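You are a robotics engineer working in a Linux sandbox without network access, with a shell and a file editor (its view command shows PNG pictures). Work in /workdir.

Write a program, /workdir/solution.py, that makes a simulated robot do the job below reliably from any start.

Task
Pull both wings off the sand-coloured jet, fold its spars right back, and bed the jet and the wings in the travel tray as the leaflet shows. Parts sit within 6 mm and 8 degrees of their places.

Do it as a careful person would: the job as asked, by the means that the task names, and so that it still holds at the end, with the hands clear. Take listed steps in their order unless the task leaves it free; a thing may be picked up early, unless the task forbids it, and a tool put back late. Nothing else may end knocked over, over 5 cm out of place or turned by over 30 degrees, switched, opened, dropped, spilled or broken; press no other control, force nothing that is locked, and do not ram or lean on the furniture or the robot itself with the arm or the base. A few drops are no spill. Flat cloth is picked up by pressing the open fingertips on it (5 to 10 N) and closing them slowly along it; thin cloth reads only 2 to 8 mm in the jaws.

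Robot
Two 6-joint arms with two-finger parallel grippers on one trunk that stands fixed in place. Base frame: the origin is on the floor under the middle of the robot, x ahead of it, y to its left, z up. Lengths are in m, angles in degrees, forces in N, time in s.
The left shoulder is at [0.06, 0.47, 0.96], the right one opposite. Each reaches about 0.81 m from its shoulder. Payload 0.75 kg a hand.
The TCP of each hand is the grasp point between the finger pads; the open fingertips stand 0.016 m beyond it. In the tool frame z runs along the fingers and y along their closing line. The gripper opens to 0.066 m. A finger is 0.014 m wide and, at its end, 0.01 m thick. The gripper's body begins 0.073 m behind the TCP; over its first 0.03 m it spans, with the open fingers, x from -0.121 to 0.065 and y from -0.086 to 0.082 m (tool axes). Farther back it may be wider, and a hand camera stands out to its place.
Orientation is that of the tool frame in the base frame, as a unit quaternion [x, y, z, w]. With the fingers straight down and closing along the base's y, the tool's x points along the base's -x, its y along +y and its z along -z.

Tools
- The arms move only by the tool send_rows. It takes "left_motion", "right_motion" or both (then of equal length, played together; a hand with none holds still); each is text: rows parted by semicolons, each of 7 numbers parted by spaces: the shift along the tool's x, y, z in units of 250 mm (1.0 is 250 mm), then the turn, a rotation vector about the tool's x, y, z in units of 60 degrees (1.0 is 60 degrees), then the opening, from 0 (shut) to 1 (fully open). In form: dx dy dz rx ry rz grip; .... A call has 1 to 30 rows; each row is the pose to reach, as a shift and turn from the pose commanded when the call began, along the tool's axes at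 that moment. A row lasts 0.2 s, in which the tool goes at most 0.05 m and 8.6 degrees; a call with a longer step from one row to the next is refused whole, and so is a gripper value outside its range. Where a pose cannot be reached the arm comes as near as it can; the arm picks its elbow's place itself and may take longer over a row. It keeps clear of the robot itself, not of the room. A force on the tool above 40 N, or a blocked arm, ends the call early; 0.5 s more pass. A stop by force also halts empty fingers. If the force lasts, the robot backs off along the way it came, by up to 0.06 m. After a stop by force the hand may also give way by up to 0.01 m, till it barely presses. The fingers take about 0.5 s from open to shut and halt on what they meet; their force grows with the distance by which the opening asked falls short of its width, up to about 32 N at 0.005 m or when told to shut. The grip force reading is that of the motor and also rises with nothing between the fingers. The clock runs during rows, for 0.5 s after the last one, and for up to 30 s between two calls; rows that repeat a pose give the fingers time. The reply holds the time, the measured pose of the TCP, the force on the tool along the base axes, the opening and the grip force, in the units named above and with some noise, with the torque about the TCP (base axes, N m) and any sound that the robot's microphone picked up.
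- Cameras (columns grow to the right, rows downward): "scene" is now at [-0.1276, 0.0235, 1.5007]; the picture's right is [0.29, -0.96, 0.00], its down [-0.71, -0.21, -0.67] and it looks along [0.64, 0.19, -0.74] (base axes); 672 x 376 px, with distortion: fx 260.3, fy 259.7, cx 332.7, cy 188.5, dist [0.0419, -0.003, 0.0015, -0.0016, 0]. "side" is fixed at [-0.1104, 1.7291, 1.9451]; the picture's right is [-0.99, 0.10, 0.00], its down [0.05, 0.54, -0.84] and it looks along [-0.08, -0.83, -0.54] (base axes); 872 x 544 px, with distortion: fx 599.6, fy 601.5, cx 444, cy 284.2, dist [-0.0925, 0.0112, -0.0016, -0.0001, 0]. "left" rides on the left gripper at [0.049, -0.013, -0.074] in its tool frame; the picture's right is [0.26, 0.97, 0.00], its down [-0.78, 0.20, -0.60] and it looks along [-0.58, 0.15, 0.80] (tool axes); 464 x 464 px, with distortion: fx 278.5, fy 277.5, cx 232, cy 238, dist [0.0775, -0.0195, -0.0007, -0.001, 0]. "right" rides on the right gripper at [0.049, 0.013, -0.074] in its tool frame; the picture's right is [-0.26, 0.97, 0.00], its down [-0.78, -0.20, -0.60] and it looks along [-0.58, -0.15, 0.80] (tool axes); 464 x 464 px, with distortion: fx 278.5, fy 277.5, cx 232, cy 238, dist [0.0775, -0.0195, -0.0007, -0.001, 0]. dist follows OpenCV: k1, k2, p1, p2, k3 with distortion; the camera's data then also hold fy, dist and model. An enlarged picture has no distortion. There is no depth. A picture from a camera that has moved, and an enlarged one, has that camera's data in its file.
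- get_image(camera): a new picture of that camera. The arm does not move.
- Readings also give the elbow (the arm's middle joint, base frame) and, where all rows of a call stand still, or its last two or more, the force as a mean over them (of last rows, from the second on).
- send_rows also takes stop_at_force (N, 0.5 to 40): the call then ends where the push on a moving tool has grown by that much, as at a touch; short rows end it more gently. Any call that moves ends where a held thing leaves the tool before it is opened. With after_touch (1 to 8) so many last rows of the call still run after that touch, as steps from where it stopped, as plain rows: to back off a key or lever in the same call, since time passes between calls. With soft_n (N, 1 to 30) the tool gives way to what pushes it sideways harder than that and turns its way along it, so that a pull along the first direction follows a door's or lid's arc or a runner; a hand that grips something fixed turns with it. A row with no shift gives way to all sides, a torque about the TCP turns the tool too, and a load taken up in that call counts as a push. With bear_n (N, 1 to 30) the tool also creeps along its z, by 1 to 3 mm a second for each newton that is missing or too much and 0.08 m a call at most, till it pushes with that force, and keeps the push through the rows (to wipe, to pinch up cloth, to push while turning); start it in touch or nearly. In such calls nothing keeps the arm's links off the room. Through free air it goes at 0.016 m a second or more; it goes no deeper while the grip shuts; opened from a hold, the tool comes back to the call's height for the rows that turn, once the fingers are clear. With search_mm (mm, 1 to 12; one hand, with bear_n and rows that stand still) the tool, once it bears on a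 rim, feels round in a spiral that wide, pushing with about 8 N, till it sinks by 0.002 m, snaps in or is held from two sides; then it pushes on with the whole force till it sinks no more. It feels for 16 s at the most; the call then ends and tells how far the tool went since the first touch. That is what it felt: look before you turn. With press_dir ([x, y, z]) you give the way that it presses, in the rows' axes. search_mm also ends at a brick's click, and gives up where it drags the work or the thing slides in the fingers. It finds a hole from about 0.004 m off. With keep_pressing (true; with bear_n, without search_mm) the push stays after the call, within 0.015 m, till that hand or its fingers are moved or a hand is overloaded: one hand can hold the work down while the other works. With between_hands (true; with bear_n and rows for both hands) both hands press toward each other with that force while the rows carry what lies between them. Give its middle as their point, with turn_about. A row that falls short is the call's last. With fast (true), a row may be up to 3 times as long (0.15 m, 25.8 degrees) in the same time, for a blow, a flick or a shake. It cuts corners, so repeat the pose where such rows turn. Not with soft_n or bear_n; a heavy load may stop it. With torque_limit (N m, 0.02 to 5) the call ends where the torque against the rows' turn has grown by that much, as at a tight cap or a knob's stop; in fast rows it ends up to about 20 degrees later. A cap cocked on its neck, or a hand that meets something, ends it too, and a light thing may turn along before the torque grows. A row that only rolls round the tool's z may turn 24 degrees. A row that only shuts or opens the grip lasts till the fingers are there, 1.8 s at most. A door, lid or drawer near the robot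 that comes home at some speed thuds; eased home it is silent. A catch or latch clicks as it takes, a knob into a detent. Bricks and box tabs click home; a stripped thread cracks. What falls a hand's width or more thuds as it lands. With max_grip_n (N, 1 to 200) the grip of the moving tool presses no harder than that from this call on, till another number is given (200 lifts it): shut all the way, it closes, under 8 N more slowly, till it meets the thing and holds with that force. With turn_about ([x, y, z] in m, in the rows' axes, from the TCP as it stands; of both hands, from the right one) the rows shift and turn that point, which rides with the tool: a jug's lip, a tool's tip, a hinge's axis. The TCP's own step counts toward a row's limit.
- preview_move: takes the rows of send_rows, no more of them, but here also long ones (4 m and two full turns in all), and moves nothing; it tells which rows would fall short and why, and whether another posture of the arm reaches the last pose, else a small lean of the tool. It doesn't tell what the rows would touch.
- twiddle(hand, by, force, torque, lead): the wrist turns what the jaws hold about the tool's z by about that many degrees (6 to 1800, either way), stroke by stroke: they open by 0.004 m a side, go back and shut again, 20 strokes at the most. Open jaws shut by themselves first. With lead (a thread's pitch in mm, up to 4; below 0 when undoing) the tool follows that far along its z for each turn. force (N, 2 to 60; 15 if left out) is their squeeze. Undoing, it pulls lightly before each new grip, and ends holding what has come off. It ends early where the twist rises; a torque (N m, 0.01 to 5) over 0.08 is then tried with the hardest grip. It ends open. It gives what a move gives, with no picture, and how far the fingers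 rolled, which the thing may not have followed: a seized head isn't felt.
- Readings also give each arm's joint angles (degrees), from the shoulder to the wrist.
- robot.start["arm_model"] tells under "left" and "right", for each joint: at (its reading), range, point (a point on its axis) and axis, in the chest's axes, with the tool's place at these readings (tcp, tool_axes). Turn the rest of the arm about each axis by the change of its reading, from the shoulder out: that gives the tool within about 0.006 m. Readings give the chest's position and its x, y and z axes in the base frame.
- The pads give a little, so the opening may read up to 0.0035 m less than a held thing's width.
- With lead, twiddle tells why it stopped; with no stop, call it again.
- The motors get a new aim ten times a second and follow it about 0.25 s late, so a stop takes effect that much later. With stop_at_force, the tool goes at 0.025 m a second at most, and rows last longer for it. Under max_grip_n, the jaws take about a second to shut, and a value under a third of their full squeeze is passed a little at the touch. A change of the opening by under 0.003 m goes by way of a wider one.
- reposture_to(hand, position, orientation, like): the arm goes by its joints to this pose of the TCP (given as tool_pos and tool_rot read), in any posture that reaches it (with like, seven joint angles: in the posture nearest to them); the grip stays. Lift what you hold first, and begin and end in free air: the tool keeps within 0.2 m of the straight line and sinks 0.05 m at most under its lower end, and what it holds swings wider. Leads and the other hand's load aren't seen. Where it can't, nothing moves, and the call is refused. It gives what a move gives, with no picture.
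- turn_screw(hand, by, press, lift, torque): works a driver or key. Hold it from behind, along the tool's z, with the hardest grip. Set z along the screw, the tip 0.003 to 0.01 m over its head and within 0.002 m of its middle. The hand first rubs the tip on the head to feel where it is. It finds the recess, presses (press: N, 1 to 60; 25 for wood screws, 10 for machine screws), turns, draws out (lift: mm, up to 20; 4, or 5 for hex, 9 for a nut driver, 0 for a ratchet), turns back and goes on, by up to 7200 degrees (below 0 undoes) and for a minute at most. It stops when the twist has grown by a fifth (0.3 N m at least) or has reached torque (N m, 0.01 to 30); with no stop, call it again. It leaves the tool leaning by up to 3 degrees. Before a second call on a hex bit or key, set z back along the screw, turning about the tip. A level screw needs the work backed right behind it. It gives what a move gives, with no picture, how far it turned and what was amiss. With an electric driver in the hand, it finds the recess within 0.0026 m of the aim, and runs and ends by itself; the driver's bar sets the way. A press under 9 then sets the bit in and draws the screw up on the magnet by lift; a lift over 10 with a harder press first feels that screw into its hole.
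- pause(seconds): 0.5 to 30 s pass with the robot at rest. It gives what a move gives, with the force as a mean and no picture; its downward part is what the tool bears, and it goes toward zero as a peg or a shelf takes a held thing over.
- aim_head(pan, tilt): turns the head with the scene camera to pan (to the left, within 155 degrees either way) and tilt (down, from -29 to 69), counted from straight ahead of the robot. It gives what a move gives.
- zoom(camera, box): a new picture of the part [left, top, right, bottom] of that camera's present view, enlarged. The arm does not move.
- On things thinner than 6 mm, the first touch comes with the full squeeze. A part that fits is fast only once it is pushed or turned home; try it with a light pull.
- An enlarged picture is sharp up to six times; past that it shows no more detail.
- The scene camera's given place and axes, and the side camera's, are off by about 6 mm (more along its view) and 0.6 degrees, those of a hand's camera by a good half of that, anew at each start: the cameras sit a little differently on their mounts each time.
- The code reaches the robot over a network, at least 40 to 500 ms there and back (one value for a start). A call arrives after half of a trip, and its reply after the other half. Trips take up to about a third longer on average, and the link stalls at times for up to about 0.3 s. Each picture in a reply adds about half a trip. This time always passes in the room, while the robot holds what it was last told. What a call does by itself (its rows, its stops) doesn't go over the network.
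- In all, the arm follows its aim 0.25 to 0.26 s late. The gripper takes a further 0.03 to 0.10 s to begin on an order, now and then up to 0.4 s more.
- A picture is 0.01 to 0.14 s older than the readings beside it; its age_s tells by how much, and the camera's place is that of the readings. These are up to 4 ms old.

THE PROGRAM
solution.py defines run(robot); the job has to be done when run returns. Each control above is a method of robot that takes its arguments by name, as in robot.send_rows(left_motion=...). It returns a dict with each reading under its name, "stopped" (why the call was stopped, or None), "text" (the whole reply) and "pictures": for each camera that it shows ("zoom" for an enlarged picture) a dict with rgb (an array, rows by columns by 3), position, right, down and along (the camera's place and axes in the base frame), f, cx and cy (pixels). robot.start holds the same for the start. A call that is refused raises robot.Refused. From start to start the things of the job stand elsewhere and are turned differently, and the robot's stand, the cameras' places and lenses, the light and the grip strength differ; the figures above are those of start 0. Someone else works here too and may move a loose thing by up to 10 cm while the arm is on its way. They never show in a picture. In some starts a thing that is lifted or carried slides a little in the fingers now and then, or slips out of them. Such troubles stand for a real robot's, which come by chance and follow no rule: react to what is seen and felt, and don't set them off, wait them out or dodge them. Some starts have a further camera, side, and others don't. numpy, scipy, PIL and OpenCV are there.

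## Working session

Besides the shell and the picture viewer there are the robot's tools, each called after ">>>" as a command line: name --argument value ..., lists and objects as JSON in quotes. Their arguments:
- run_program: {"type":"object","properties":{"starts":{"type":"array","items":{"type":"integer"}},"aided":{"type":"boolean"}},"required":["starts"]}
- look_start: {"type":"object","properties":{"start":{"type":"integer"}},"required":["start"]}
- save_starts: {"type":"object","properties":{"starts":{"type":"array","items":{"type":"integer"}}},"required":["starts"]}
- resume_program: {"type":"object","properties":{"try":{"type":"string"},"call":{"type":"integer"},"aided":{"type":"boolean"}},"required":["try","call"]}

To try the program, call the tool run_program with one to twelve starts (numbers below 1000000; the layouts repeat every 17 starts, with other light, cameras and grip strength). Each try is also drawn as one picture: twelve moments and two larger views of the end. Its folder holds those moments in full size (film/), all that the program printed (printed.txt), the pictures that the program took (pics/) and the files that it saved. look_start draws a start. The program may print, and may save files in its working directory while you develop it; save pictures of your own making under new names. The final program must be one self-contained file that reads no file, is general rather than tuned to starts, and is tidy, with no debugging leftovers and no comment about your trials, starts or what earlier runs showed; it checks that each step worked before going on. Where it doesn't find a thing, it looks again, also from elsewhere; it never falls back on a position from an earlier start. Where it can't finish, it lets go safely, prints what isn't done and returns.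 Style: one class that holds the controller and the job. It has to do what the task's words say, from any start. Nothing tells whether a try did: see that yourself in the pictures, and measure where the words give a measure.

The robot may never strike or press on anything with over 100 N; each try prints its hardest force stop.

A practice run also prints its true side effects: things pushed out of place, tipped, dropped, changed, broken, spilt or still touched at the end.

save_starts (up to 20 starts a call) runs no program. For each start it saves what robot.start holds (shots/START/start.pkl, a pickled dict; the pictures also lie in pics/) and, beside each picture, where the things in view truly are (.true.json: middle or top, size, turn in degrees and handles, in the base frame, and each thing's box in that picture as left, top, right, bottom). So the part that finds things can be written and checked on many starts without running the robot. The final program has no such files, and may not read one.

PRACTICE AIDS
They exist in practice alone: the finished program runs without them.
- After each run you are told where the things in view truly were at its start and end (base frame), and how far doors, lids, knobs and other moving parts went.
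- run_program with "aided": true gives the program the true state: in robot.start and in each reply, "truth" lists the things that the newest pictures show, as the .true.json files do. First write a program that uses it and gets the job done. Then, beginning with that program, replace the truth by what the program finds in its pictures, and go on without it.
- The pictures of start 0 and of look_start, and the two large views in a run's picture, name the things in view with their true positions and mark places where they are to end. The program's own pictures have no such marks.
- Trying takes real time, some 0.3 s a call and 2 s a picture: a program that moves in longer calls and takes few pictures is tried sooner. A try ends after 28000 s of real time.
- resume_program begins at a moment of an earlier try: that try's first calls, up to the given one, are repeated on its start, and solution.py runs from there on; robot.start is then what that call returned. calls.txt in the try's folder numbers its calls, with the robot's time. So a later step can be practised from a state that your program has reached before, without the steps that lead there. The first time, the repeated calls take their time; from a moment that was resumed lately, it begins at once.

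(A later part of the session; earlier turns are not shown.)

```bash
cd /workdir && cat src/00_head.py src/10_models.py
```

```text
"""Pack the model jet: wings off, spars back, jet and wings into the travel tray.

Lengths are in millimetres and poses are 4 x 4 matrices. The working frame is the board's: its
origin lies in the middle of the cutting mat, x points away from the robot, y to its left, z up.
Every picture is registered to the mat's grid and the tray, which also calibrates the arm that
took it. The parts are found and followed by matching their outlines in these pictures.
"""
from collections import Counter
from contextlib import suppress
from functools import lru_cache, partial
from itertools import product
from types import SimpleNamespace as Record

import cv2
import numpy as np
from scipy.ndimage import gaussian_filter1d
from scipy.spatial import ConvexHull, cKDTree
from scipy.spatial.transform import Rotation

UP = np.array([0.0, 0.0, 1.0])
MOST_STEPS = 16
JOLTS = np.vstack([np.eye(6), -np.eye(6)]) * (10, 10, 10, 10, 10, 8)


# ---------------------------------------------------------------- poses

def shift(x=0.0, y=0.0, z=0.0):
    pose = np.eye(4)
    pose[:3, 3] = x, y, z
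    return pose


def turn(axis, degrees):
    pose = np.eye(4)
    i, j = {"x": (1, 2), "y": (2, 0), "z": (0, 1)}[axis]
    pose[i, i] = pose[j, j] = np.cos(np.radians(degrees))
    pose[j, i] = np.sin(np.radians(degrees))
    pose[i, j] = -pose[j, i]
    return pose


def frame(axes, origin):
    pose = np.eye(4)
    pose[:3, :3], pose[:3, 3] = axes, origin
    return pose


def inverse(pose):
    return frame(pose[:3, :3].T, -pose[:3, 3] @ pose[:3, :3])


def place(pose, points):
    return np.asarray(points, float) @ pose[:3, :3].T + pose[:3, 3]


def unit(vectors):
    return vectors / (np.linalg.norm(vectors, axis=-1, keepdims=True) + 1e-12)


def nudge(pose, step):
    """Shift a pose by step[:3] and turn it about its own origin by step[3:] (degrees)."""
    spin = Rotation.from_rotvec(step[3:], degrees=True).as_matrix()
    return frame(spin @ pose[:3, :3], pose[:3, 3] + step[:3])


def gap(start, goal):
    """The step that nudges start onto goal."""
    spin = Rotation.from_matrix(goal[:3, :3] @ start[:3, :3].T).as_rotvec(degrees=True)
    return np.r_[goal[:3, 3] - start[:3, 3], spin]


def apart(start, goal):
    """Distance and angle between two poses."""
    return np.linalg.norm(gap(start, goal).reshape(2, 3), axis=1)


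def heading(pose):
    return np.degrees(np.arctan2(pose[1, 0], pose[0, 0]))


def levelled(pose):
    return shift(*pose[:3, 3]) @ turn("z", heading(pose))


def lean(pose):
    """How far a pose's z axis is from the vertical."""
    return np.degrees(np.arccos(min(1.0, abs(pose[2, 2]))))


# ---------------------------------------------------------------- the arms

UPPER_ARM, FOREARM, WRIST, ELBOW_SET = 305.94, 300.0, 200.0, 11.31
JOINT_LOW = np.array([-120, -90, 26, -110, 8, -168])
JOINT_HIGH = np.array([120, 66, 165, 110, 122, 168])
FULL_OPENING, FINGERTIP = 66.0, 16.0
DOWN = turn("y", 180)
STAND_FRONT, STAND_TOP = 174.0, 844.0

# By how much friction holds each joint back from its command, turning back and turning onward.
JOINT_LAG = np.array([[-0.15, -1.8, -0.75, -0.12, -0.1, -0.15], [0.13, -0.25, -0.1, 0.15, 0.2, 0.15]])
JOINT_CLOSE = np.array([0.04, 0.05, 0.07, 0.15, 0.12, 0.2])

# Spread of an arm's unknown errors: its foot's pose, joint zeros, tool shift and joint slack.
ARM_SPREAD = np.r_[8, 8, 8, 0.3, 0.3, 0.7, 0.7, 1, 1.2, 3, 3, 3, 3, 2, 2,
                   0.12, 0.2, 0.2, 0.4, 0.4, 0.4]


def forward(joints):
    """The tool's pose, seen from the shoulder."""
    waist, shoulder, elbow, roll, pitch, twist = joints
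    return (turn("z", waist) @ turn("y", shoulder + ELBOW_SET) @ shift(z=UPPER_ARM)
            @ turn("y", elbow - ELBOW_SET) @ shift(z=FOREARM)
            @ turn("z", roll) @ turn("y", pitch) @ turn("z", twist) @ shift(z=WRIST))


def backward(poses):
    """The joints for tool poses seen from the shoulder; out of reach, the arm is stretched."""
    x, y, z = np.moveaxis(poses[..., :3, 3] - WRIST * poses[..., :3, 2], -1, 0)
    bend = np.arccos(np.clip((x * x + y * y + z * z - UPPER_ARM ** 2 - FOREARM ** 2)
                             / (2 * UPPER_ARM * FOREARM), -1, 1))
    rise = np.arctan2(np.hypot(x, y), z) - np.arctan2(FOREARM * np.sin(bend),
                                                      UPPER_ARM + FOREARM * np.cos(bend))
    waist = np.arctan2(y, x)
    along = np.stack([np.cos(waist) * np.sin(rise + bend), np.sin(waist) * np.sin(rise + bend),
                      np.cos(rise + bend)], -1)
    across = np.stack([-np.sin(waist), np.cos(waist), 0 * waist], -1)
    rest = np.stack([np.cross(across, along), across, along], -2) @ poses[..., :3, :3]
    joints = [waist, rise, bend, np.arctan2(rest[..., 1, 2], rest[..., 0, 2]),
              np.arccos(np.clip(rest[..., 2, 2], -1, 1)), np.arctan2(rest[..., 2, 1], -rest[..., 2, 0])]
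    return np.degrees(np.stack(joints, -1)) + [0, -ELBOW_SET, ELBOW_SET, 0, 0, 0]


def parking(side):
    return shift(260, side * 580, 1040) @ DOWN


def tool_at(tips, along, closing):
    """The tool's pose from its fingertips' place, the fingers' direction and their closing line."""
    along = unit(along)
    closing = unit(closing - along * (closing @ along))
    return frame(np.c_[np.cross(closing, along), closing, along], tips - FINGERTIP * along)


def slanted(bearing, angle):
    """The direction that leans by an angle from the vertical toward a bearing."""
    return (turn("z", bearing) @ turn("y", angle))[:3, 2]


# ---------------------------------------------------------------- shapes

def edges(chain, channel, spacing=5.0, closed=False, inside=None, facing=None):
    """Samples along a chain of edges. The channel is brighter on the chain's left, seen from
    above, or on the side of the point inside; with facing, the chain shows from that side only."""
    chain = np.array(list(chain) + list(chain[:1]) * closed, float)
    points, tangents = [], []
    for start, end in zip(chain[:-1], chain[1:]):
        count = max(1, round(np.linalg.norm(end - start) / spacing))
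        points.append(start + np.outer((np.arange(count) + 0.5) / count, end - start))
        tangents.append(np.tile(unit(end - start), (count, 1)))
    points, tangents = np.vstack(points), np.vstack(tangents)
    inward = np.cross(UP, tangents) if inside is None else unit(np.array(inside) - points)
    return Record(channel=channel, points=points, tangents=tangents, inward=inward,
                  facing=np.zeros_like(points) + (0 if facing is None else facing))


def merged(groups):
    """Join edge samples into one group for each channel."""
    return [Record(channel=channel, **{key: np.vstack([vars(group)[key] for group in groups
                                                       if group.channel == channel])
                                       for key in ("points", "tangents", "inward", "facing")})
            for channel in sorted({group.channel for group in groups})]


def moved(pose, groups):
    axes = pose[:3, :3].T
    return [Record(channel=group.channel, points=place(pose, group.points),
                   tangents=group.tangents @ axes, inward=group.inward @ axes,
                   facing=group.facing @ axes) for group in groups]


def solid(corners):
    """A convex solid: its corners, its face planes and points spread over its skin."""
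    corners = np.array(corners, float)
    hull = ConvexHull(corners)
    skin = []
    for triangle in corners[hull.simplices]:
        count = int(np.linalg.norm(triangle - np.roll(triangle, 1, 0), axis=1).max() / 4) + 1
        a, b = np.triu_indices(count + 1)
        skin.append(np.c_[a, b - a, count - b] @ triangle / count)
    skin = np.vstack(skin)
    skin = skin[np.unique(np.round(skin / 3.5), axis=0, return_index=True)[1]]
    return Record(corners=corners, planes=np.unique(hull.equations.round(4), axis=0),
                  skin=np.vstack([skin, corners]))


def prism(outline, bottom, top):
    return solid([(x, y, z) for x, y in outline for z in (bottom, top)])


def block(xs, ys, zs):
    return solid(list(product(xs, ys, zs)))


def rectangle(xs, ys, z):
    return [(xs[0], ys[0], z), (xs[1], ys[0], z), (xs[1], ys[1], z), (xs[0], ys[1], z)]


def depth(solids, points):
    """How far points lie outside the nearest of some solids (below zero: inside)."""
    return np.min([(points @ each.planes[:, :3].T + each.planes[:, 3]).max(-1)
                   for each in solids], axis=0)


def hidden(solids, points, eye, margin):
    """Which points the solids, grown by the margin, hide from the eye."""
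    result = np.zeros(len(points), bool)
    rays = eye - points
    start = 7.0 / np.linalg.norm(rays, axis=1)
    for each in solids:
        height = points @ each.planes[:, :3].T + each.planes[:, 3] - margin
        slope = rays @ each.planes[:, :3].T + 1e-9
        crossing = -height / slope
        enter = np.where(slope < 0, crossing, -np.inf).max(1)
        leave = np.where(slope > 0, crossing, np.inf).min(1)
        result |= np.maximum(enter, start) < np.minimum(leave, 1)
    return result


MIRROR = np.diag([-1.0, 1, 1, 1])


def carried(pose, solids):
    """Solids moved or mirrored by a pose."""
    return [Record(corners=place(pose, each.corners), skin=place(pose, each.skin),
                   planes=each.planes @ inverse(pose)) for each in solids]


def both_sides(solids):
    return solids + carried(MIRROR, solids)


def skin_of(pose, solids):
    return place(pose, np.vstack([each.skin for each in solids]))


def clearance(pose, solids, points):
    """How far some solids at a pose stay from the points, up to 30 mm."""
    local = place(inverse(pose), points)
    least = 30.0
    for each in solids:
        near = ((local > each.corners.min(0) - least) & (local < each.corners.max(0) + least)).all(1)
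        if near.any():
            least = min(least, depth([each], local[near]).min())
    return least

# The cutting mat, and the height of the table under it.
MAT, MAT_COLOUR, TABLE = np.array([168.0, 428.0]), np.array([79.0, 89.0, 104.0]), -10.0
MAT_EDGES = [edges(rectangle((-168, 168), (-428, 428), 0)[::-1], "warm", 8, closed=True)]
GRID = merged([edges([(x, -410, 0), (x, 410, 0)], "line", 12) for x in [*range(-150, 151, 20), 162]]
              + [edges([(-150, y, 0), (150, y, 0)], "line", 12)
                 for y in [*range(-410, 411, 20), -422, 422]])

# The tray, about its middle on the mat. The jet's nose and the wings' tips point along its y.
TRAY, TRAY_ON_MAT = np.array([123.0, 205.0]), shift(-20, -215)
TRAY_FLOOR, TRAY_RIM, BED_HEIGHT = 7.0, 27.0, 18.0
BED_OUTLINE = [(98, 66.8), (103.3, 197.6), (77.6, 183.1), (37, 80), (77.8, 64.9)]
TRAY_WALLS = ([block((-123, 123), (end * 201, end * 205), (0, TRAY_RIM)) for end in (-1, 1)]
              + both_sides([block((119, 123), (-205, 205), (0, TRAY_RIM))]))
TRAY_SOLIDS = TRAY_WALLS + both_sides(
    [block((32, 108), (88, 96.5), (0, BED_HEIGHT)), block((60, 110), (159, 167.5), (0, BED_HEIGHT))]
    + [block((x - 3, x + 3), (y - 3, y + 3), (0, 25)) for x, y in
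       ((35.5, 92.3), (104.8, 92.3), (63.2, 163.2), (106.9, 163.2), (60.7, 67))])
TRAY_SPACE = [block((-123, 123), (-205, 205), (0, TRAY_RIM))]
TRAY_PLAN = [(rectangle((-127, 127), (-209, 209), 0), 1), (rectangle((-112, 112), (-194, 194), 0), -0.15)]
JET_BED = shift(z=TRAY_FLOOR)
WING_BEDS = {side: shift(side * 70.4, 131.2, BED_HEIGHT + 2.5) @ turn("z", side * 90)
             for side in (-1, 1)}

# The room behind the tray, where the leaflet stands.
LEAFLET_SPACE = [solid([(x, y, z) for y in (-420, 90) for x, z in
                        ((205, -10), (270, 275), (420, 275), (420, -10))])]


def tray_edges():
    def on_floor(outline):
        return [(x, y, 6.5) for x, y in outline]
    half = [edges(on_floor(BED_OUTLINE), "light", 4, closed=True),
            edges(on_floor([(118.7, 200), (118.7, -200)]), "warm", 6, facing=(-1, 0, 0)),
            edges(on_floor([(0, 200), (118, 200)]), "warm", 6, facing=(0, -1, 0)),
            edges(on_floor([(118, -201), (0, -201)]), "warm", 6, facing=(0, 1, 0)),
            edges([(119, 202.8, 25.7), (0, 202.8, 25.7)], "warm", 6, facing=(0, -1, 0)),
            edges(rectangle((39.5, 61.5), (-74, -39.4), 13.5), "light", 5, closed=True),
            edges([(0, 74, 13.5), (12.7, 74, 13.5), (12.7, 100.5, 13.5), (0, 100.5, 13.5)], "light", 5)]
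    return merged(half + moved(MIRROR, half))


TRAY_EDGES = tray_edges()

# The jet, about the middle of its footprint: x to starboard, y forward.
DECK = [(23.8, -80.7, 51.5), (46.1, -67.8, 51.8), (52.6, -59.3, 52.4), (68.5, -19.1, 49.5),
        (35.7, 58.8, 47.8), (15.9, 58.8, 48.6)]
TAILPLANE = [(x, y, 37.3) for x, y in ((47.7, -166.5), (55.1, -180.8), (102.1, -189), (111, -181.6),
                                       (108.7, -173), (49, -106.1))]
JET_PATCHES = [[(10.7, 45.5, 58.6), (0, 45.4, 61)], [(39.3, -113.3, 46.1), (27.4, -84.8, 47.5)],
               [(9.1, -182.3, 40.1), (17.1, -155.5, 43)],
               [(18.8, 1, 53), (28.6, 1, 53), (28.6, -9.7, 53), (18.8, -9.7, 53), (18.8, 1, 53)],
               [(21.3, 45.7, 50.7), (28.1, 45.7, 50.7), (28.1, 26, 52.1), (21.3, 26, 52.1),
                (21.3, 45.7, 50.7)]]
JET_SEAMS = [[(42.3, -20, 53), (42.3, -62, 52.7)], [(23.2, -38, 53.3), (23.2, -76, 52.5)],
             [(24, -37, 52.8), (57, -37.8, 52.2)], [(24, -55.9, 52.8), (50, -55.8, 52.2)],
             [(0, -95.1, 49.8), (26, -95.1, 49)]]
JET_SOLIDS = (
    [solid([(side * x, y, z) for side in (-1, 1) for x, y, top in DECK[1:5] for z in (42, top + 1)]),
     solid([(side * x, y, z) for side in (-1, 1) for x, y, z in
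            ((46, -165, 20), (46, -165, 40), (46, -60, 47), (14, -60, 54), (40, -60, 20),
             (35, 50, 22), (35, 50, 45), (9, -186, 40), (9, -186, 36))]),
     solid([(side * x, y, z) for side in (-1, 1) for x, y, z in
            ((6, -55, 53), (15, 47, 52), (8, 47, 64), (6, 85, 69), (6, 118, 65), (15, 125, 45),
             (15, 47, 35), (10, 47, 28), (10, 125, 28), (8, 160, 44), (8, 160, 30), (1, 190, 33))]),
     block((-5, 5), (80, 94), (0, 30))]
    + both_sides([solid([(x, y, z + rise) for x, y, z in TAILPLANE for rise in (-1.5, 1.5)]),
                  solid([(x + side, y, z) for side in (-2, 2) for x, y, z in
                         ((28.4, -108, 50), (28, -170, 44), (35, -190, 100), (35, -168, 100))]),
                  block((46, 55), (-68, -48), (0, 40))]))


def jet_edges():
    half = ([edges(chain, "warm", 4) for chain in (DECK, TAILPLANE, *JET_PATCHES)]
            + [edges(seam, "seam", 5) for seam in JET_SEAMS])
    return merged(half + moved(MIRROR, half))


JET_EDGES = jet_edges()
JET_PLAN = [(rectangle((-75, 75), (-100, 190), 0), -0.4)] + [
    (place(mirror, outline), 1) for mirror in (np.eye(4), MIRROR)
    for outline in ([(0, -185, 0), (22, -160, 0), *DECK, (0, 45, 0)], TAILPLANE)]

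# The starboard fin's root, and the starboard spar about its pivot; it folds clockwise.
FIN = shift(28.4, 0, 50) @ turn("y", 7.5)
WHEELS = [(0, 87, 0), (-50.5, -57, 0), (50.5, -57, 0)]
SPAR_PIVOT, SPAR_FOLD = (56.0, -43.0, 47.0), 48.0
SPAR = [(2, -10.9), (59.8, -20.1), (63.2, -4.1), (8, 11.1)]
SPAR_TOUCH, SPAR_FRONT = (50.0, -0.5, 0.0), np.array([0.265, 0.964, 0.0])
SPAR_SOLIDS = [prism(SPAR, -2, 2)]
SPAR_EDGES = [edges([(x, y, 1.3) for x, y in SPAR], "light", 3)]

# The starboard wing, about its middle, in the jet's axes. Its edges are sharp, its top is
# sand-coloured with dark seams, and its underside is plain grey.
WING = [(-66.6, -27.3), (67.8, -32.6), (58.8, -12.7), (51.1, -6.9), (-51.8, 33.3), (-67.0, -9.0)]
WING_SEAMS = [[(-50, 25.5), (49.6, -11)], [(-62, -12.1), (57, -22.7)], [(-55, -4.2), (-38, -5.3)],
              [(-31.8, -8), (-31.8, -26)], [(-15.4, -9), (-16, -17)], [(8, -14), (8.7, -28)],
              [(49.8, -12), (52.3, -27)]]
WING_SOLIDS = [solid([(x, y, 0) for x, y in WING]
                     + [(0.9 * x, 0.6 * y - 3, z) for x, y in WING for z in (-2.5, 2.5)])]
WING_EDGES = merged(
    [edges([(x, y, 0) for x, y in WING], channel, 4, True, (0, -10, 0), (0, 0, face))
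     for channel, face in (("warm", 1), ("light", -1))]
    + [edges([(x, y, 1.2) for x, y in seam], "seam", 4, facing=UP) for seam in WING_SEAMS])
WING_FACE = np.array([(x, y, 0) for x, y in product(range(-64, 65, 5), range(-32, 33, 5))
                      if cv2.pointPolygonTest(np.float32(WING), (x, y), True) > 2], float)
WING_SWEEP, WING_ON_MAT, WING_ON_SPAR = 11.7, 2.5, shift(64, -13)
SIDES = {-1: "port", 1: "starboard"}


def handed(side):
    """Makes a starboard part into that of the given side."""
    return MIRROR if side < 0 else np.eye(4)


def spar_frame(side, angle):
    return handed(side) @ shift(*SPAR_PIVOT) @ turn("z", -angle)


def new_tray(pose):
    return Record(name="tray", pose=pose, solids=TRAY_SOLIDS, edges=TRAY_EDGES)


def new_jet(pose, spars):
    solids = [each for side in SIDES for each in carried(spar_frame(side, spars[side]), SPAR_SOLIDS)]
    return Record(name="jet", pose=pose, spars=spars, solids=JET_SOLIDS + solids, edges=JET_EDGES)


def new_wing(side, pose):
    return Record(name=SIDES[side] + " wing", side=side, pose=pose,
                  solids=carried(handed(side), WING_SOLIDS), edges=moved(handed(side), WING_EDGES))


# The hand, in the tool's frame.
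FINGER = [solid([(x, y, z) for z, back, front, thickness in
                 ((FINGERTIP, -7, 7, 9), (-50, -32, 26, 30), (-73, -32, 26, 30))
                 for x in (back, front) for y in (0, thickness)])]
HAND_BODY = [block((-30, 22), (-86, 86), (-73, -99)), block((-45, 30), (-38, 38), (-99, -215)),
             block((-121, -45), (-24, 24), (-93, -138))]
HAND_CAMERA = [block((22, 65), (-30, -2), (-68, -100))]


@lru_cache(maxsize=None)
def hand_solids(side, opening):
    """The two fingers, then the rest of the left (side 1) or the right hand."""
    across = np.diag([1.0, -1, 1, 1])
    finger = carried(shift(y=opening / 2), FINGER)
    return (finger + carried(across, finger) + HAND_BODY
            + (HAND_CAMERA if side > 0 else carried(across, HAND_CAMERA)))


@lru_cache(maxsize=None)
def hand_points(side, opening):
    solids = hand_solids(side, opening)
    return np.vstack([each.corners for each in solids] + [skin_of(np.eye(4), solids)[::25]])


def finger_edges(opening):
    """The fingers' outline as the hand's camera sees it, in the tool's frame."""
    groups = []
    for side in (-1, 1):
        def at(x, y, z):
            return x, side * (opening / 2 + y), z
        inside = at(0, 6, -5)
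        groups += [edges([at(3.5, 0, 16), at(-3.5, 0, 16)], "dark", 1.5, inside=inside),
                   edges([at(-5.6, 0.2, 14), at(-18.5, 3.8, -22)], "dark", 3, inside=inside),
                   edges([at(5.3, 2.9, 13.7), at(10.6, 14.4, -12.5)], "dark", 3, inside=inside)]
    return merged(groups)
```

```bash
cd /workdir && cat src/20_vision.py src/30_grips.py
```

```text
# ---------------------------------------------------------------- pictures

def read_view(picture):
    """A picture with its lens and its camera's reported pose."""
    left, _, right = np.linalg.svd(np.array([picture[key] for key in ("right", "down", "along")]).T)
    return Record(rgb=picture["rgb"].astype(np.float32), screens=[],
                  size=np.array(picture["rgb"].shape[1::-1]),
                  pose=frame(left @ right, 1000 * np.array(picture["position"])),
                  focus=np.array([picture["f"], picture.get("fy", picture["f"])]),
                  middle=np.array([picture["cx"], picture["cy"]]),
                  bend=np.array(picture.get("dist", [0.0] * 5), float))


def colour_gains(view):
    """The gains that give the mat its own colour, or None where too little of it shows."""
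    points = plan_points((0, 210), (160, 210), 0, 8).reshape(-1, 3)
    colours = sample(cv2.blur(view.rgb, (3, 3)), project(view, points[shown(view, points)]))
    colours = colours[colours.min(1) > 45]
    if len(colours) < 300:
        return None
    blueness = colours[:, 2] / colours[:, 0]
    return MAT_COLOUR / np.median(colours[blueness > np.percentile(blueness, 95) - 0.2], axis=0)


def develop(view, gains):
    """Work out the channels in which edges and colours are looked for."""
    rgb = view.rgb * np.float32(gains)
    red, green, blue = cv2.split(rgb)
    soft = cv2.GaussianBlur(green, (0, 0), 1.0)
    floor, roof = (cv2.morphologyEx(soft, kind, np.ones((9, 9)))
                   for kind in (cv2.MORPH_OPEN, cv2.MORPH_CLOSE))
    view.yellow = cv2.GaussianBlur((green - blue) / (green + blue + 20), (0, 0), 1.5)
    mat = cv2.dilate(cv2.morphologyEx(view.yellow, cv2.MORPH_OPEN, np.ones((5, 5))),
                     np.ones((5, 5))) < -0.038
    glare = np.clip((cv2.blur(view.rgb[..., 1], (3, 3)) - 235) / 15, 0, 1)
    view.sand = np.clip((view.yellow - 0.058) / 0.02, glare - 1, 1)
    view.grey = np.clip(np.minimum((0.022 - view.yellow) / 0.012, (floor - 125) / 25), -1, 1 - glare / 2)
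    view.line = np.minimum(1.5 * (soft - floor) / (floor + 15), 0.8) * mat
    view.seam = np.minimum(0.8 * (roof - soft) / (roof + 15), 0.15) * (view.yellow > 0.03)
    view.light, view.dark = green / 150, -np.log(rgb.mean(2) + 8) / 2
    view.warm = np.maximum(((red + green) / 2 - blue) / 70, 1.7 * glare - 1)


def project(view, points):
    local = place(inverse(view.pose), points)
    x, y = np.moveaxis(local[..., :2] / np.maximum(local[..., 2:], 1.0), -1, 0)
    k1, k2, p1, p2, _ = view.bend
    r2 = np.minimum(x * x + y * y, 2.2)
    grow = 1 + k1 * r2 + k2 * r2 * r2
    return np.stack([x * grow + 2 * p1 * x * y + p2 * (r2 + 2 * x * x),
                     y * grow + 2 * p2 * x * y + p1 * (r2 + 2 * y * y)], -1) * view.focus + view.middle


def rays(view, pixels):
    flat = (np.reshape(pixels, (-1, 1, 2)) - view.middle) / view.focus
    flat = cv2.undistortPoints(flat, np.eye(3), view.bend)[:, 0]
    return unit(np.c_[flat, np.ones(len(flat))] @ view.pose[:3, :3].T)


def sample(image, pixels):
    flat = pixels.reshape(-1, 2).astype(np.float32)
    padded = np.pad(flat, ((0, 1000 - len(flat) % 1000), (0, 0))).reshape(-1, 1000, 2)
    values = cv2.remap(image, padded, None, cv2.INTER_LINEAR)
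    return values.reshape(-1, *image.shape[2:])[:len(flat)].reshape(pixels.shape[:-1] + image.shape[2:])


def plan_points(middle, half, height, cell):
    """A square raster of points at one height; its columns run along x and its rows along y."""
    xs, ys = (np.arange(-reach, reach + 1e-6, cell) + centre for centre, reach in zip(middle, half))
    return np.stack([*np.meshgrid(xs, ys), np.full((len(ys), len(xs)), float(height))], -1)


def shown(view, points, screens=(), margin=1.5):
    """Which points are in the picture and behind none of the screens, given as (pose, solids)."""
    pixels = project(view, points)
    seen = ((pixels > 3) & (pixels < view.size - 4)).all(1)
    seen &= (points - view.pose[:3, 3]) @ view.pose[:3, 2] > 20
    for pose, solids in [*view.screens, *screens]:
        into = inverse(pose)
        seen[seen] = ~hidden(solids, place(into, points[seen]), place(into, view.pose[:3, 3]), margin)
    return seen


def visible(view, groups, pose, screens=(), margin=1.5, backdrops=(), within=np.inf):
    """The samples of a model at this pose that the view shows, in the model's frame. An
    outline does not show against the backdrops, which are as light as the model."""
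    result, eye = [], view.pose[:3, 3]
    for group, there in zip(groups, moved(pose, groups)):
        keep = ((eye - there.points) * there.facing).sum(1) >= 0
        keep &= np.linalg.norm(eye - there.points, axis=1) < within
        if keep.any():
            keep[keep] = shown(view, there.points[keep], screens, margin)
        if backdrops and group.channel != "seam":
            keep[keep] = shown(view, 2 * there.points[keep] - eye, backdrops, margin)
        if keep.any():
            result.append(Record(channel=group.channel, **{
                key: vars(group)[key][keep] for key in ("points", "tangents", "inward", "facing")}))
    return result


def unscreened(view, screens):
    """The picture's mask: one where none of the screens shows, and zero elsewhere."""
    mask = np.ones(view.size[::-1], np.float32)
    for pose, solids in [*view.screens, *screens]:
        for each in solids:
            points = place(pose, each.skin[::len(each.skin) // 300 + 1])
            points = np.vstack([points, place(pose, each.corners)])
            points = points[(points - view.pose[:3, 3]) @ view.pose[:3, 2] > 15]
            if len(points) > 2:
                cv2.fillConvexPoly(mask, cv2.convexHull(project(view, points).astype(np.int32)), 0)
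    return cv2.erode(mask, np.ones((7, 7)))


def match(view, group, reach):
    """Look across each edge sample, up to reach (mm), for its edge in the picture. Gives the
    planes through the camera in which the edges lie, their strengths and the mm in a pixel."""
    pixels = project(view, group.points)
    along = unit(project(view, group.points + group.tangents) - pixels)
    across = along[:, ::-1] * (-1, 1)
    sideways = ((project(view, group.points + group.inward) - pixels) * across).sum(1)
    across *= np.where(sideways < 0, -1, 1)[:, None]
    grain = (group.points - view.pose[:3, 3]) @ view.pose[:3, 2] / view.focus[0]
    limit = np.maximum(reach / grain, 2.0)
    if group.channel == "line":
        limit = np.minimum(limit, 9 * np.abs(sideways))
    steps = np.arange(-np.ceil(limit.max()) - 2, np.ceil(limit.max()) + 2.1, 0.5)
    line = pixels[:, None] + across[:, None] * steps[:, None]
    profile = sum(sample(vars(view)[group.channel], line + along[:, None] * k) for k in (-1.5, 0, 1.5))
    if group.channel in ("line", "seam"):
        answer = gaussian_filter1d(profile, 1, axis=1) * (np.abs(sideways) > 0.4)[:, None]
    else:
        answer = gaussian_filter1d(profile, 2, axis=1, order=1) * 3
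    peaks = (answer >= np.roll(answer, 1, 1)) & (answer > np.roll(answer, -1, 1))
    nearness = 1 - 0.5 * (steps / limit[:, None]) ** 2
    worth = np.minimum(answer, 0.6 + 0.2 * answer) * peaks * nearness * (nearness > 0.5)
    best = np.clip(worth.argmax(1), 1, len(steps) - 2)
    before, peak, after = (answer[np.arange(len(best)), best + k] for k in (-1, 0, 1))
    offset = steps[best] + np.clip(0.25 * (after - before) / (2 * peak - before - after + 1e-9), -1, 1)
    found = pixels + across * offset[:, None]
    planes = unit(np.cross(rays(view, found), rays(view, found + along)))
    return planes, np.clip((peak - 0.1) / 0.2, 0, 1) * (worth.max(1) > 0), grain


def align(pose, sightings, prior, spread, reaches):
    """Fit a model's pose to its visible edges in some views, given as (view, samples) pairs.
    Gives the pose, what the pictures tell of it (an information matrix) and each sample's fit."""
    belief = np.linalg.inv(spread)
    told, support = np.zeros((6, 6)), np.zeros(0)
    for reach in reaches:
        found = [(own.points, np.broadcast_to(view.pose[:3, 3], own.points.shape),
                  *match(view, there, reach))
                 for view, groups in sightings for own, there in zip(groups, moved(pose, groups))]
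        if not found:
            break
        points, eyes, planes, strength, grain = (np.concatenate(column) for column in zip(*found))
        noise = np.hypot(0.5, 0.6 * grain)
        for _ in range(4):
            there = place(pose, points)
            miss = ((there - eyes) * planes).sum(1)
            slopes = np.c_[planes, np.radians(np.cross(there - pose[:3, 3], planes))]
            weight = strength / (1 + (miss / np.maximum(reach / 3, noise)) ** 2) ** 2
            weight = weight / noise ** 2 * min(0.5, 40 / (strength.sum() + 1))
            told = (slopes * weight[:, None]).T @ slopes
            pull = slopes.T @ (weight * miss) + belief @ gap(prior, pose)
            pose = nudge(pose, -np.linalg.solve(told + belief, pull))
        support = strength * np.exp(-0.5 * (miss / (1.5 * noise)) ** 2)
    return Record(pose=pose, told=told, support=support,
                  score=support.mean() if len(support) else 0.0)


def grid_turn(view):
    """The turn of a camera (a rotation vector) that makes the lines on the mat square."""
    ends = cv2.createLineSegmentDetector().detect(view.rgb[..., 1].astype(np.uint8))[0]
    ends = np.zeros((0, 2, 2)) if ends is None else ends.reshape(-1, 2, 2).astype(float)
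    length = np.linalg.norm(ends[:, 0] - ends[:, 1], axis=1)
    keep = (length > 12) & (sample(view.yellow, ends.mean(1)) < -0.025) if len(ends) else []
    if np.sum(keep) < 15:
        return None
    planes = unit(np.cross(rays(view, ends[keep, 0]), rays(view, ends[keep, 1])))
    length = length[keep]
    trials = Rotation.from_rotvec(list(product(np.arange(-10, 10.1), repeat=3)), degrees=True)
    miss = np.abs(trials.as_matrix()[:, :2] @ planes.T).min(1)
    best = trials[int((np.exp(-0.5 * (miss / 0.015) ** 2) @ length).argmax())]
    for _ in range(8):
        turned = best.apply(planes)
        axes = np.eye(3)[np.abs(turned[:, :2]).argmin(1)]
        miss, slopes = (turned * axes).sum(1), np.cross(turned, axes)
        weighted = slopes.T * length * np.exp(-0.5 * (miss / 0.01) ** 2)
        best = Rotation.from_rotvec(-np.linalg.solve(weighted @ slopes + 0.1 * np.eye(3),
                                                     weighted @ miss)) * best
    return best.as_rotvec(degrees=True)


def paint(shapes, half, cell, ground=0.0):
    """A plan of some outlines, each given with its value, about the origin."""
    plan = np.full((2 * int(half[1] / cell) + 1, 2 * int(half[0] / cell) + 1), ground, np.float32)
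    for outline, value in shapes:
        corners = np.array(outline, float)[:, :2] / cell + np.array(plan.shape[::-1]) // 2
        cv2.fillPoly(plan, [np.round(corners * 16).astype(np.int32)], value, shift=4)
    return plan


def search(evidence, shapes, height, count, angles=range(0, 360, 6)):
    """Level poses at one height where some outlines best cover the evidence in some views,
    given as (view, picture) pairs. Gives (score, pose) pairs, the best first."""
    middle, half, cell = np.array([20, 20]), np.array([380, 600]), 4
    points = plan_points(middle, half, height, cell)
    plan = sum(sample(picture, project(view, points)) for view, picture in evidence)
    reach = max(np.linalg.norm(np.array(outline)[:, :2], axis=1).max() for outline, _ in shapes) + cell
    found = []
    for angle in angles:
        pattern = paint([(place(turn("z", angle), outline), value) for outline, value in shapes],
                        (reach, reach), cell)
        _, score, _, corner = cv2.minMaxLoc(cv2.matchTemplate(plan, pattern, cv2.TM_CCORR))
        spot = middle - half + cell * (np.array(corner) + len(pattern) // 2)
        found.append((score, shift(*spot, height) @ turn("z", angle)))
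    best = []
    for score, pose in sorted(found, key=lambda pair: -pair[0]):
        if len(best) < count and all((apart(pose, other) > (15, 13)).any() for _, other in best):
            best.append((score, pose))
    return best


def find_board(view):
    """The board's rough pose in a wide view whose camera is given in the robot's base frame."""
    middle, half, cell = np.array([520, 0]), np.array([420, 720]), 6
    shapes = [(rectangle((-168, 168), (-428, 428), 0), -0.35),
              (rectangle((-143, 103), (-420, -10), 0), 0.5),
              (rectangle((-133, 93), (-410, -20), 0), -0.1)]
    best = (-1.0, None)
    for height in range(640, 861, 10):
        plan = sample(np.clip(view.warm, -0.4, 0.4), project(view, plan_points(middle, half, height, cell)))
        for angle in range(-12, 13, 3):
            pattern = paint([(place(turn("z", angle), outline), value) for outline, value in shapes],
                            MAT + 30, cell, 0.3)
            _, score, _, corner = cv2.minMaxLoc(cv2.matchTemplate(plan, pattern, cv2.TM_CCOEFF_NORMED))
            spot = middle - half + cell * (np.array(corner) + np.array(pattern.shape[::-1]) // 2)
            best = max(best, (score, shift(*spot, height) @ turn("z", angle)), key=lambda pair: pair[0])
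    return best



# ---------------------------------------------------------------- grips and resting places

STATIONS = (-30, -20, -8, 5, 22)


def wing_grips(side, face, bite, stations):
    """Grips across a wing's chord, coming at its top (face 1) or its underside. The fingertips go
    by the bite past its edges, at a station along its span, and the hand is pitched to its root."""
    span, chord = (handed(side) @ turn("z", -WING_SWEEP))[:3, :2].T
    grips = []
    for station, pitch, way in product(stations, (-42, -30, -15, 0, 10, 18, 25, 33, 40, 47), (-1, 1)):
        sine, cosine = np.sin(np.radians(pitch)), np.cos(np.radians(pitch))
        tips = place(handed(side), (station, -8.5 - 0.21 * station, face * (5 * abs(sine) - bite)))
        width = 43.3 - 0.467 * station
        grips.append(Record(key=(side, station, pitch, way), width=width, force=20.0,
                            pose=tool_at(tips, sine * span - face * cosine * UP, way * chord),
                            opening=min(FULL_OPENING, width + 16),
                            cost=(pitch / (40 if pitch > 0 else 28)) ** 2 + ((station + 8) / 35) ** 2))
    return grips


def fin_grips():
    """Grips low on the jet's fins. They bear its weight best with the hand pitched to the tail."""
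    grips = []
    for side, way, (pitch, y, z, cost) in product(SIDES, (-1, 1), (
            (-20, -158, -2, 2.5), (0, -148, -4, 1.5), (20, -142, -3, 0.8), (35, -137, -2, 0),
            (45, -136, -1, 0.1))):
        fin = handed(side) @ FIN
        along = fin[:3, :3] @ -slanted(-90, pitch)
        grips.append(Record(key=(0, side, pitch, way), width=2.2, force=200.0, opening=26.0,
                            pose=tool_at(place(fin, (0, y, z)), along, way * side * fin[:3, 0]),
                            cost=cost + (way < 0)))
    return grips


def spots_on_mat(feet, height):
    """Level poses all over the mat at which some feet stand on it."""
    poses = np.array([shift(x, y, height) @ turn("z", angle) for x, y, angle in
                      product(range(-160, 141, 20), range(0, 401, 20), range(0, 360, 15))])
    return poses[(np.abs(spread_over(poses, feet)[..., :2]) < MAT - 8).all((1, 2))]


def spread_over(poses, points):
    """The points of a thing at each of many poses."""
    return np.asarray(points, float) @ poses[:, :3, :3].transpose(0, 2, 1) + poses[:, None, :3, 3]


def fingertips(pose, opening):
    return place(pose, rectangle((-5, 5), (-opening / 2 - 7, opening / 2 + 7), FINGERTIP))


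def corners_of(thing):
    return np.vstack([each.corners for each in thing.solids])


def cheapest_chain(cost, final):
    """The cheapest chain of (option, spot) pairs, picking and putting by turns, from spot 0 to a
    spot with a final cost. The cost of each option at each spot is given; each leg adds its own."""
    values = [final]
    for _ in range(3):
        onward = (cost + values[-1]).min(1, keepdims=True)
        values.append(np.minimum(final, (cost + onward).min(0) + 2.5))
    chain, spot = [], 0
    while np.isfinite(values[-1][spot]) and values.pop()[spot] < final[spot]:
        option = int((cost[:, spot] + (cost + values[-1]).min(1)).argmin())
        chain.append((option, spot))
        spot = int((cost[option] + values[-1]).argmin())
        chain.append((option, spot))
    return chain
```

```bash
cd /workdir && cat src/40_robot.py src/50_look.py
```

```text
class Trouble(Exception):
    """A step did not work out."""


class NoWay(Trouble):
    """A step cannot be done as things stand."""


class JetPacker:
    """Controls both arms and does the job."""

    def __init__(self, robot):
        self.robot = robot
        self.reply = robot.start
        self.base = np.eye(4)
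        self.head = np.eye(4)
        self.gains = {}
        self.wide = None
        self.tray = None
        self.jet = None
        self.wings = {}
        self.spars = {side: 0.0 for side in SIDES}
        self.failures, self.folds, self.tries = Counter(), Counter(), Counter()
        self.left, self.right = self.arms = self.new_arm("left", 1), self.new_arm("right", -1)

    # ------------------------------------------------------------ where the arms are

    def new_arm(self, name, side):
        arm = Record(name=name, side=side, shoulder=shift(60, side * 470, 960), errors=np.zeros(21),
                     doubt=np.diag(ARM_SPREAD ** 2.0), looked_from=None, load=None,
                     grip=None, hold=None, goal=None, opening=FULL_OPENING, parked=False,
                     trim=np.zeros((2, 6)))
        arm.aim = self.reading(arm)
        arm.mount = inverse(arm.aim) @ read_view(self.reply["pictures"][name]).pose
        arm.camera = arm.mount
        return arm

    def reading(self, arm):
        return frame(Rotation.from_quat(self.reply[arm.name + "_tool_rot"]).as_matrix(),
                     1000 * np.array(self.reply[arm.name + "_tool_pos"]))

    def width(self, arm):
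        return 1000 * self.reply[arm.name + "_width"]

    def force(self, arm):
        return np.array(self.reply[arm.name + "_ft_force"])

    def joints(self, arm):
        """The joint readings, refined by the tool's position, which is read more finely."""
        joints = np.delete(self.reply[arm.name + "_joint angles"], 2)
        joints[[0, 3, 5]] *= -arm.side
        spots = np.array([(arm.shoulder @ forward(joints + change))[:3, 3] for change in np.eye(7, 6, -1)])
        return joints + np.linalg.pinv((spots[1:] - spots[0]).T) @ (self.reading(arm)[:3, 3] - spots[0])

    def true_pose(self, arm, joints, errors=None):
        errors = arm.errors if errors is None else errors
        return (nudge(self.base @ arm.shoulder, errors[:6])
                @ forward(joints + errors[6:12] + errors[15:]) @ shift(*errors[12:15]))

    def tool(self, arm):
        return self.true_pose(arm, self.joints(arm))

    def joints_for(self, arm, pose):
        """The joint readings at which the tool truly has this pose."""
        foot = nudge(self.base @ arm.shoulder, arm.errors[:6])
        return (backward(inverse(foot) @ pose @ shift(*-arm.errors[12:15]))
                - arm.errors[6:12] - arm.errors[15:])

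    def reaches(self, arm, pose):
        joints = self.joints_for(arm, pose)
        return bool((joints > JOINT_LOW).all() and (joints < JOINT_HIGH).all())

    def learn(self, arm, slopes, step, noise):
        """A Kalman update of the arm's errors."""
        gain = arm.doubt @ slopes.T @ np.linalg.inv(slopes @ arm.doubt @ slopes.T + noise)
        arm.errors = arm.errors + gain @ step
        arm.doubt = arm.doubt - gain @ slopes @ arm.doubt
        arm.doubt = (arm.doubt + arm.doubt.T) / 2

    # ------------------------------------------------------------ moving

    def play(self, arm, aims, **options):
        """Send the arm through commanded poses. Tells why, if it did not get to the end."""
        steps = []
        for last, aim in zip([arm.aim] + aims, aims):
            count = int(max(apart(last, aim) / (49, 8.4))) + 1
            steps += [nudge(last, gap(last, aim) * (k + 1) / count) for k in range(count)]
        for first in range(0, len(steps), 30):
            rows = []
            for aim in steps[first:first + 30]:
                step = gap(np.eye(4), inverse(arm.aim) @ aim) / np.repeat([250, 60], 3)
                rows.append(" ".join(f"{value:.5f}" for value in (*step, arm.opening / FULL_OPENING)))
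            self.reply = self.robot.send_rows(**{arm.name + "_motion": "; ".join(rows)}, **options)
            arm.aim = aim
            halt = self.reply["stopped"] or ("out of reach" in self.reply["text"] and "out of reach")
            if halt:
                arm.aim, arm.goal = self.reading(arm), self.tool(arm)
                return halt
        return None

    def move(self, arm, *poses, pace=25.0, **options):
        """Go along straight lines through poses; pace is the longest row. The command of a turning
        joint leads by its friction, and that of a resting joint only by its sag, or it would creep."""
        def command(joints, sense):
            lag = JOINT_LAG + arm.trim
            lag[:, 1] *= np.hypot(*(forward(joints) @ shift(z=-100))[:2, 3]) / 500
            return arm.shoulder @ forward(joints + lag.mean(0) + sense * (lag[1] - lag[0]) / 2)

        aims, last, before, sense = [], arm.goal, self.joints(arm), np.zeros(6)
        for goal in poses:
            count = int(max(apart(last, goal) / (pace, min(6.0, 0.3 * pace + 1)))) + 1
            for part in np.arange(1, count + 1) / count:
                joints = self.joints_for(arm, nudge(last, part * gap(last, goal)))
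                turning = np.abs(joints - before) > JOINT_CLOSE
                sense = np.where(turning, np.sign(joints - before), sense)
                before = np.where(turning, joints, before)
                aims.append(command(joints, sense))
            last = goal
        arm.goal = last
        halt = self.play(arm, aims + aims[-1:] * 3 + [command(joints, 0)], **options)
        if halt:
            raise Trouble(f"the {arm.name} arm halted: {halt}")
        return sense

    def settle(self, arm, pose, within=1.0, tries=6, pace=10.0):
        """Go to a pose and trim the command until the tool is there. Gives the distance left."""
        for _ in range(tries):
            sense = self.move(arm, pose, pace=pace)
            miss = self.joints_for(arm, pose) - self.joints(arm)
            arm.trim = np.clip(arm.trim + 0.7 * miss * [sense < 0, sense > 0], -1.5, 1.5)
            distance, angle = apart(self.tool(arm), pose)
            if distance < within and angle < 0.6 * within + 0.2:
                break
        return distance

    def set_jaws(self, arm, opening, **options):
        arm.opening = float(np.clip(opening, 0, FULL_OPENING))
        if self.play(arm, [arm.aim] * 2, **options):
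            self.play(arm, [arm.aim] * 2, **options)
        return self.width(arm)

    def route(self, arm, start, goal):
        """Tool poses between two poses, with the joints turning evenly and the tool not sagging."""
        first, last = self.joints_for(arm, start), self.joints_for(arm, goal)
        count = int(max(np.abs(last - first).max() / 5.5, apart(start, goal)[0] / 35)) + 1
        poses = []
        for part in np.arange(1, count + 1) / count:
            pose = self.true_pose(arm, first + part * (last - first))
            pose[2, 3] = max(pose[2, 3], start[2, 3] + part * (goal[2, 3] - start[2, 3]))
            poses.append(pose)
        return poses

    def travel(self, arm, goal, height=150.0, pace=45.0):
        """Go up to a safe height, across and down again."""
        ends = []
        for pose in (self.tool(arm), goal):
            raised = shift(z=max(0.0, height - pose[2, 3])) @ pose
            ends.append(self.true_pose(arm, np.clip(self.joints_for(arm, raised), JOINT_LOW, JOINT_HIGH)))
        arm.trim, arm.goal, arm.parked = arm.trim / 2, self.tool(arm), False
        self.move(arm, ends[0], *self.route(arm, *ends), goal, pace=pace)

    def park(self, arm):
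        """Take the arm out of the other arm's and the scene camera's way."""
        if not arm.parked:
            self.travel(arm, self.base @ parking(arm.side), height=200)
            self.reset(arm)

    def begin(self, arm):
        self.play(arm, [shift(z=max(0.0, 1040 - arm.aim[2, 3])) @ arm.aim])
        self.reset(arm)

    def reset(self, arm):
        """Go to the parking pose by an absolute move, after which the arm's command is known."""
        arm.aim, arm.parked, arm.grip = parking(arm.side), True, None
        self.reply = self.robot.reposture_to(
            hand=arm.name, position=list(arm.aim[:3, 3] / 1000),
            orientation=list(Rotation.from_matrix(arm.aim[:3, :3]).as_quat()))
    # ------------------------------------------------------------ looking

    def shoot(self, camera, box=None):
        if box is None:
            return read_view(self.robot.get_image(camera=camera)["pictures"][camera])
        return read_view(self.robot.zoom(camera=camera, box=[float(v) for v in box])["pictures"]["zoom"])

    def balance(self, camera, view):
        gains = self.gains.get(camera)
        gains = colour_gains(view) if gains is None else gains
        self.gains[camera] = gains
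        develop(view, np.ones(3) if gains is None else gains)

    def screens(self, *without):
        """The things on the board, as (pose, solids) pairs."""
        things = [thing for thing in (self.tray, self.jet, *self.wings.values())
                  if thing is not None and not any(thing is other for other in without)]
        return [(thing.pose, thing.solids) for thing in things]

    def grid_screens(self):
        return self.screens(self.tray) + [(self.tray.pose, TRAY_SPACE)]

    def register(self, view, spread, lost):
        """Fit a hand's view to the board; the fit's step corrects the tool's pose. Where the view
        may be lost by a square of the grid, it is first fitted to what does not repeat."""
        pivot = shift(*view.tool[:3, 3])

        def sighted(lines, things):
            groups = visible(view, lines, np.eye(4), self.grid_screens(), within=2.3 * view.pose[2, 3])
            for thing in things:
                if thing is None or any(thing is arm.load for arm in self.arms):
                    continue
                groups += moved(thing.pose, visible(view, thing.edges, thing.pose, self.screens(), 0.5))
            return [(view, moved(inverse(pivot), groups))]

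        start = pivot
        if lost:
            marks, reach = sighted(MAT_EDGES, (self.tray, self.jet)), np.linalg.cholesky(spread[:3, :3])
            fits = [align(shift(*reach @ step) @ pivot, marks, pivot, spread, (12, 8, 5, 3))
                    for step in product(range(-3, 4), range(-3, 4), (-1.3, 0, 1.3))
                    if np.linalg.norm(step) < 3.4]
            start = max(fits, key=lambda fit: fit.score).pose
        fit = align(start, sighted(GRID + MAT_EDGES, [self.tray]), pivot, spread, (5, 3, 2))
        fit.step = gap(pivot, pivot @ inverse(fit.pose) @ pivot)
        fit.good = fit.score > 0.4 and fit.support.sum() > 25
        if lost:
            check = align(fit.pose, marks, fit.pose, 1e-6 * np.eye(6), [3])
            fit.good &= check.score > 0.5 and check.support.sum() > 40
        return fit

    def find_workplace(self):
        """Find the board with the scene camera, and register that camera to it."""
        for pan, tilt in ((0, 48), (0, 40), (15, 50), (-15, 50)):
            self.reply = self.robot.aim_head(pan=pan, tilt=tilt)
            self.wide = self.shoot("scene")
            develop(self.wide, np.ones(3))
            score, board = find_board(self.wide)
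            if score < 0.25:
                continue
            self.base = self.head = inverse(board)
            self.tray = new_tray(TRAY_ON_MAT)
            for spans, groups, reaches in (([(-428, 428)], MAT_EDGES, (30, 20, 14, 9, 6, 4)),
                                           ([(-10, 428), (-428, -10)], GRID + MAT_EDGES, (5, 3, 2, 2))):
                views = [self.scene_view(rectangle((-168, 168), span, 0)) for span in spans]
                sightings = [(view, visible(view, groups, np.eye(4), self.grid_screens()))
                             for view in views]
                fit = align(np.eye(4), sightings, np.eye(4), np.diag([400.0] * 3 + [2, 2, 9]), reaches)
                self.head = inverse(fit.pose) @ self.head
            if fit.score > 0.3:
                eye = self.wide.pose[:3, 3]
                level = turn("z", heading(self.head))
                self.base = shift(*place(self.head, eye) - place(level, eye)) @ level
                return fit
        raise Trouble("the board with the tray is not to be seen")

    def scene_view(self, points):
        """An enlarged picture from the scene camera that takes in these points."""
        pixels = project(self.wide, place(inverse(self.head), points))
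        size = self.wide.size
        half = size / 2 * np.clip((np.ptp(pixels, axis=0) / size).max() * 1.05, 1 / 6, 1)
        middle = np.clip((pixels.min(0) + pixels.max(0)) / 2, half, size - half)
        view = self.shoot("scene", np.r_[middle - half, middle + half])
        view.pose = self.head @ view.pose
        self.balance("scene", view)
        for arm in (self.left, self.right):
            view.screens.append((self.tool(arm), hand_solids(arm.side, round(self.width(arm)))))
        return view

    def find_fingers(self, arm):
        """Measure where the hand's camera sits, from the outline of the open fingers."""
        view = self.shoot(arm.name)
        develop(view, np.ones(3))
        view.pose = np.eye(4)
        outline = moved(inverse(arm.mount), finger_edges(self.width(arm)))
        spread = np.diag([3.0, 3, 3, 0.3, 0.3, 0.3]) ** 2
        fits = [align(shift(x, y), [(view, outline)], np.eye(4), spread, (2.5, 1.5, 0.8))
                for x, y in product((-6, -3, 0, 3, 6), repeat=2)]
        best = max(fits, key=lambda fit: fit.score)
        if best.score > 0.6:
            arm.camera = arm.mount @ inverse(best.pose)
        return best

    def hand_view(self, arm):
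        """A picture from a hand's camera, registered to the board. It also calibrates the arm."""
        view = self.shoot(arm.name)
        joints = backward(inverse(arm.shoulder) @ view.pose @ inverse(arm.mount))
        if arm.looked_from is not None:
            stays = np.r_[np.ones(15), np.exp(-np.abs(joints - arm.looked_from).sum() / 60 - 0.05)
                          * np.ones(6)]
            arm.errors = arm.errors * stays
            arm.doubt = arm.doubt * np.outer(stays, stays) + np.diag((1 - stays ** 2) * ARM_SPREAD ** 2)
        arm.looked_from = joints

        def refresh():
            view.tool = self.true_pose(arm, joints)
            view.pose = view.tool @ arm.camera
            if arm.load is not None:
                arm.load.pose = view.tool @ arm.hold
            view.screens = [(view.tool, hand_solids(arm.side, round(self.width(arm)))[:2])]
            slopes = np.array([gap(view.tool, self.true_pose(arm, joints, arm.errors + 0.01 * change))
                               for change in np.eye(21)]).T / 0.01
            return slopes, slopes @ arm.doubt @ slopes.T

        slopes, spread = refresh()
        self.balance(arm.name, view)
        before = arm.errors, arm.doubt
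        if np.trace(spread[3:, 3:]) > 1.5 ** 2:
            spin = grid_turn(view)
            if spin is not None:
                self.learn(arm, slopes[3:], spin, 0.16 * np.eye(3))
                slopes, spread = refresh()
        view.fit = self.register(view, spread, lost=np.trace(spread[:3, :3]) > 6 ** 2)
        view.sure = view.fit.good
        if view.sure:
            noise = np.linalg.inv(view.fit.told + 1e-4 * np.eye(6))
            self.learn(arm, slopes, (spread + noise) @ np.linalg.solve(spread, view.fit.step), noise)
        else:
            arm.errors, arm.doubt = before
        refresh()
        return view

    def look_around(self, arm, point, bearings=(-55, 55, 0)):
        """Views of a point by a hand's camera from several sides, with the wrist turned each time."""
        views = []
        for bearing in bearings:
            poses, costs = [], []
            for angle, spin in product((15, 30, 45, 55), range(0, 360, 30)):
                sight = -slanted(self.bearing(arm, point) + bearing * min(1, 30 / angle), angle)
                aimed = tool_at(point - 150 * sight, sight, slanted(spin, 90)) @ turn("y", 20)
                poses.append(shift(*point - 230 * sight - place(aimed, arm.camera[:3, 3])) @ aimed)
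                twist = self.joints_for(arm, poses[-1])[5]
                costs.append(self.strain(arm, poses[-1]) + abs(angle - 30) / 20
                             + abs(twist - 1.4 * bearing) / 60 + max(0, 130 - poses[-1][2, 3]) / 10)
            if np.isfinite(min(costs)):
                arm.opening = FULL_OPENING
                self.travel(arm, poses[np.argmin(costs)], height=140)
                views.append(self.hand_view(arm))
        return [view for view in views if view.sure]

    def calibrate(self, arm, point):
        """Look at the board until the arm's errors are known. Gives the views."""
        self.find_fingers(arm)
        for shifted in ((0, 0, 0), (-60, 0, 0), (-40, 80 * arm.side, 0)):
            views = self.look_around(arm, point + shifted)
            if len(views) > 1:
                return views
            arm.errors, arm.doubt = np.zeros(21), np.diag(ARM_SPREAD ** 2.0)
        raise Trouble(f"the {arm.name} hand's camera does not make out the board")
```

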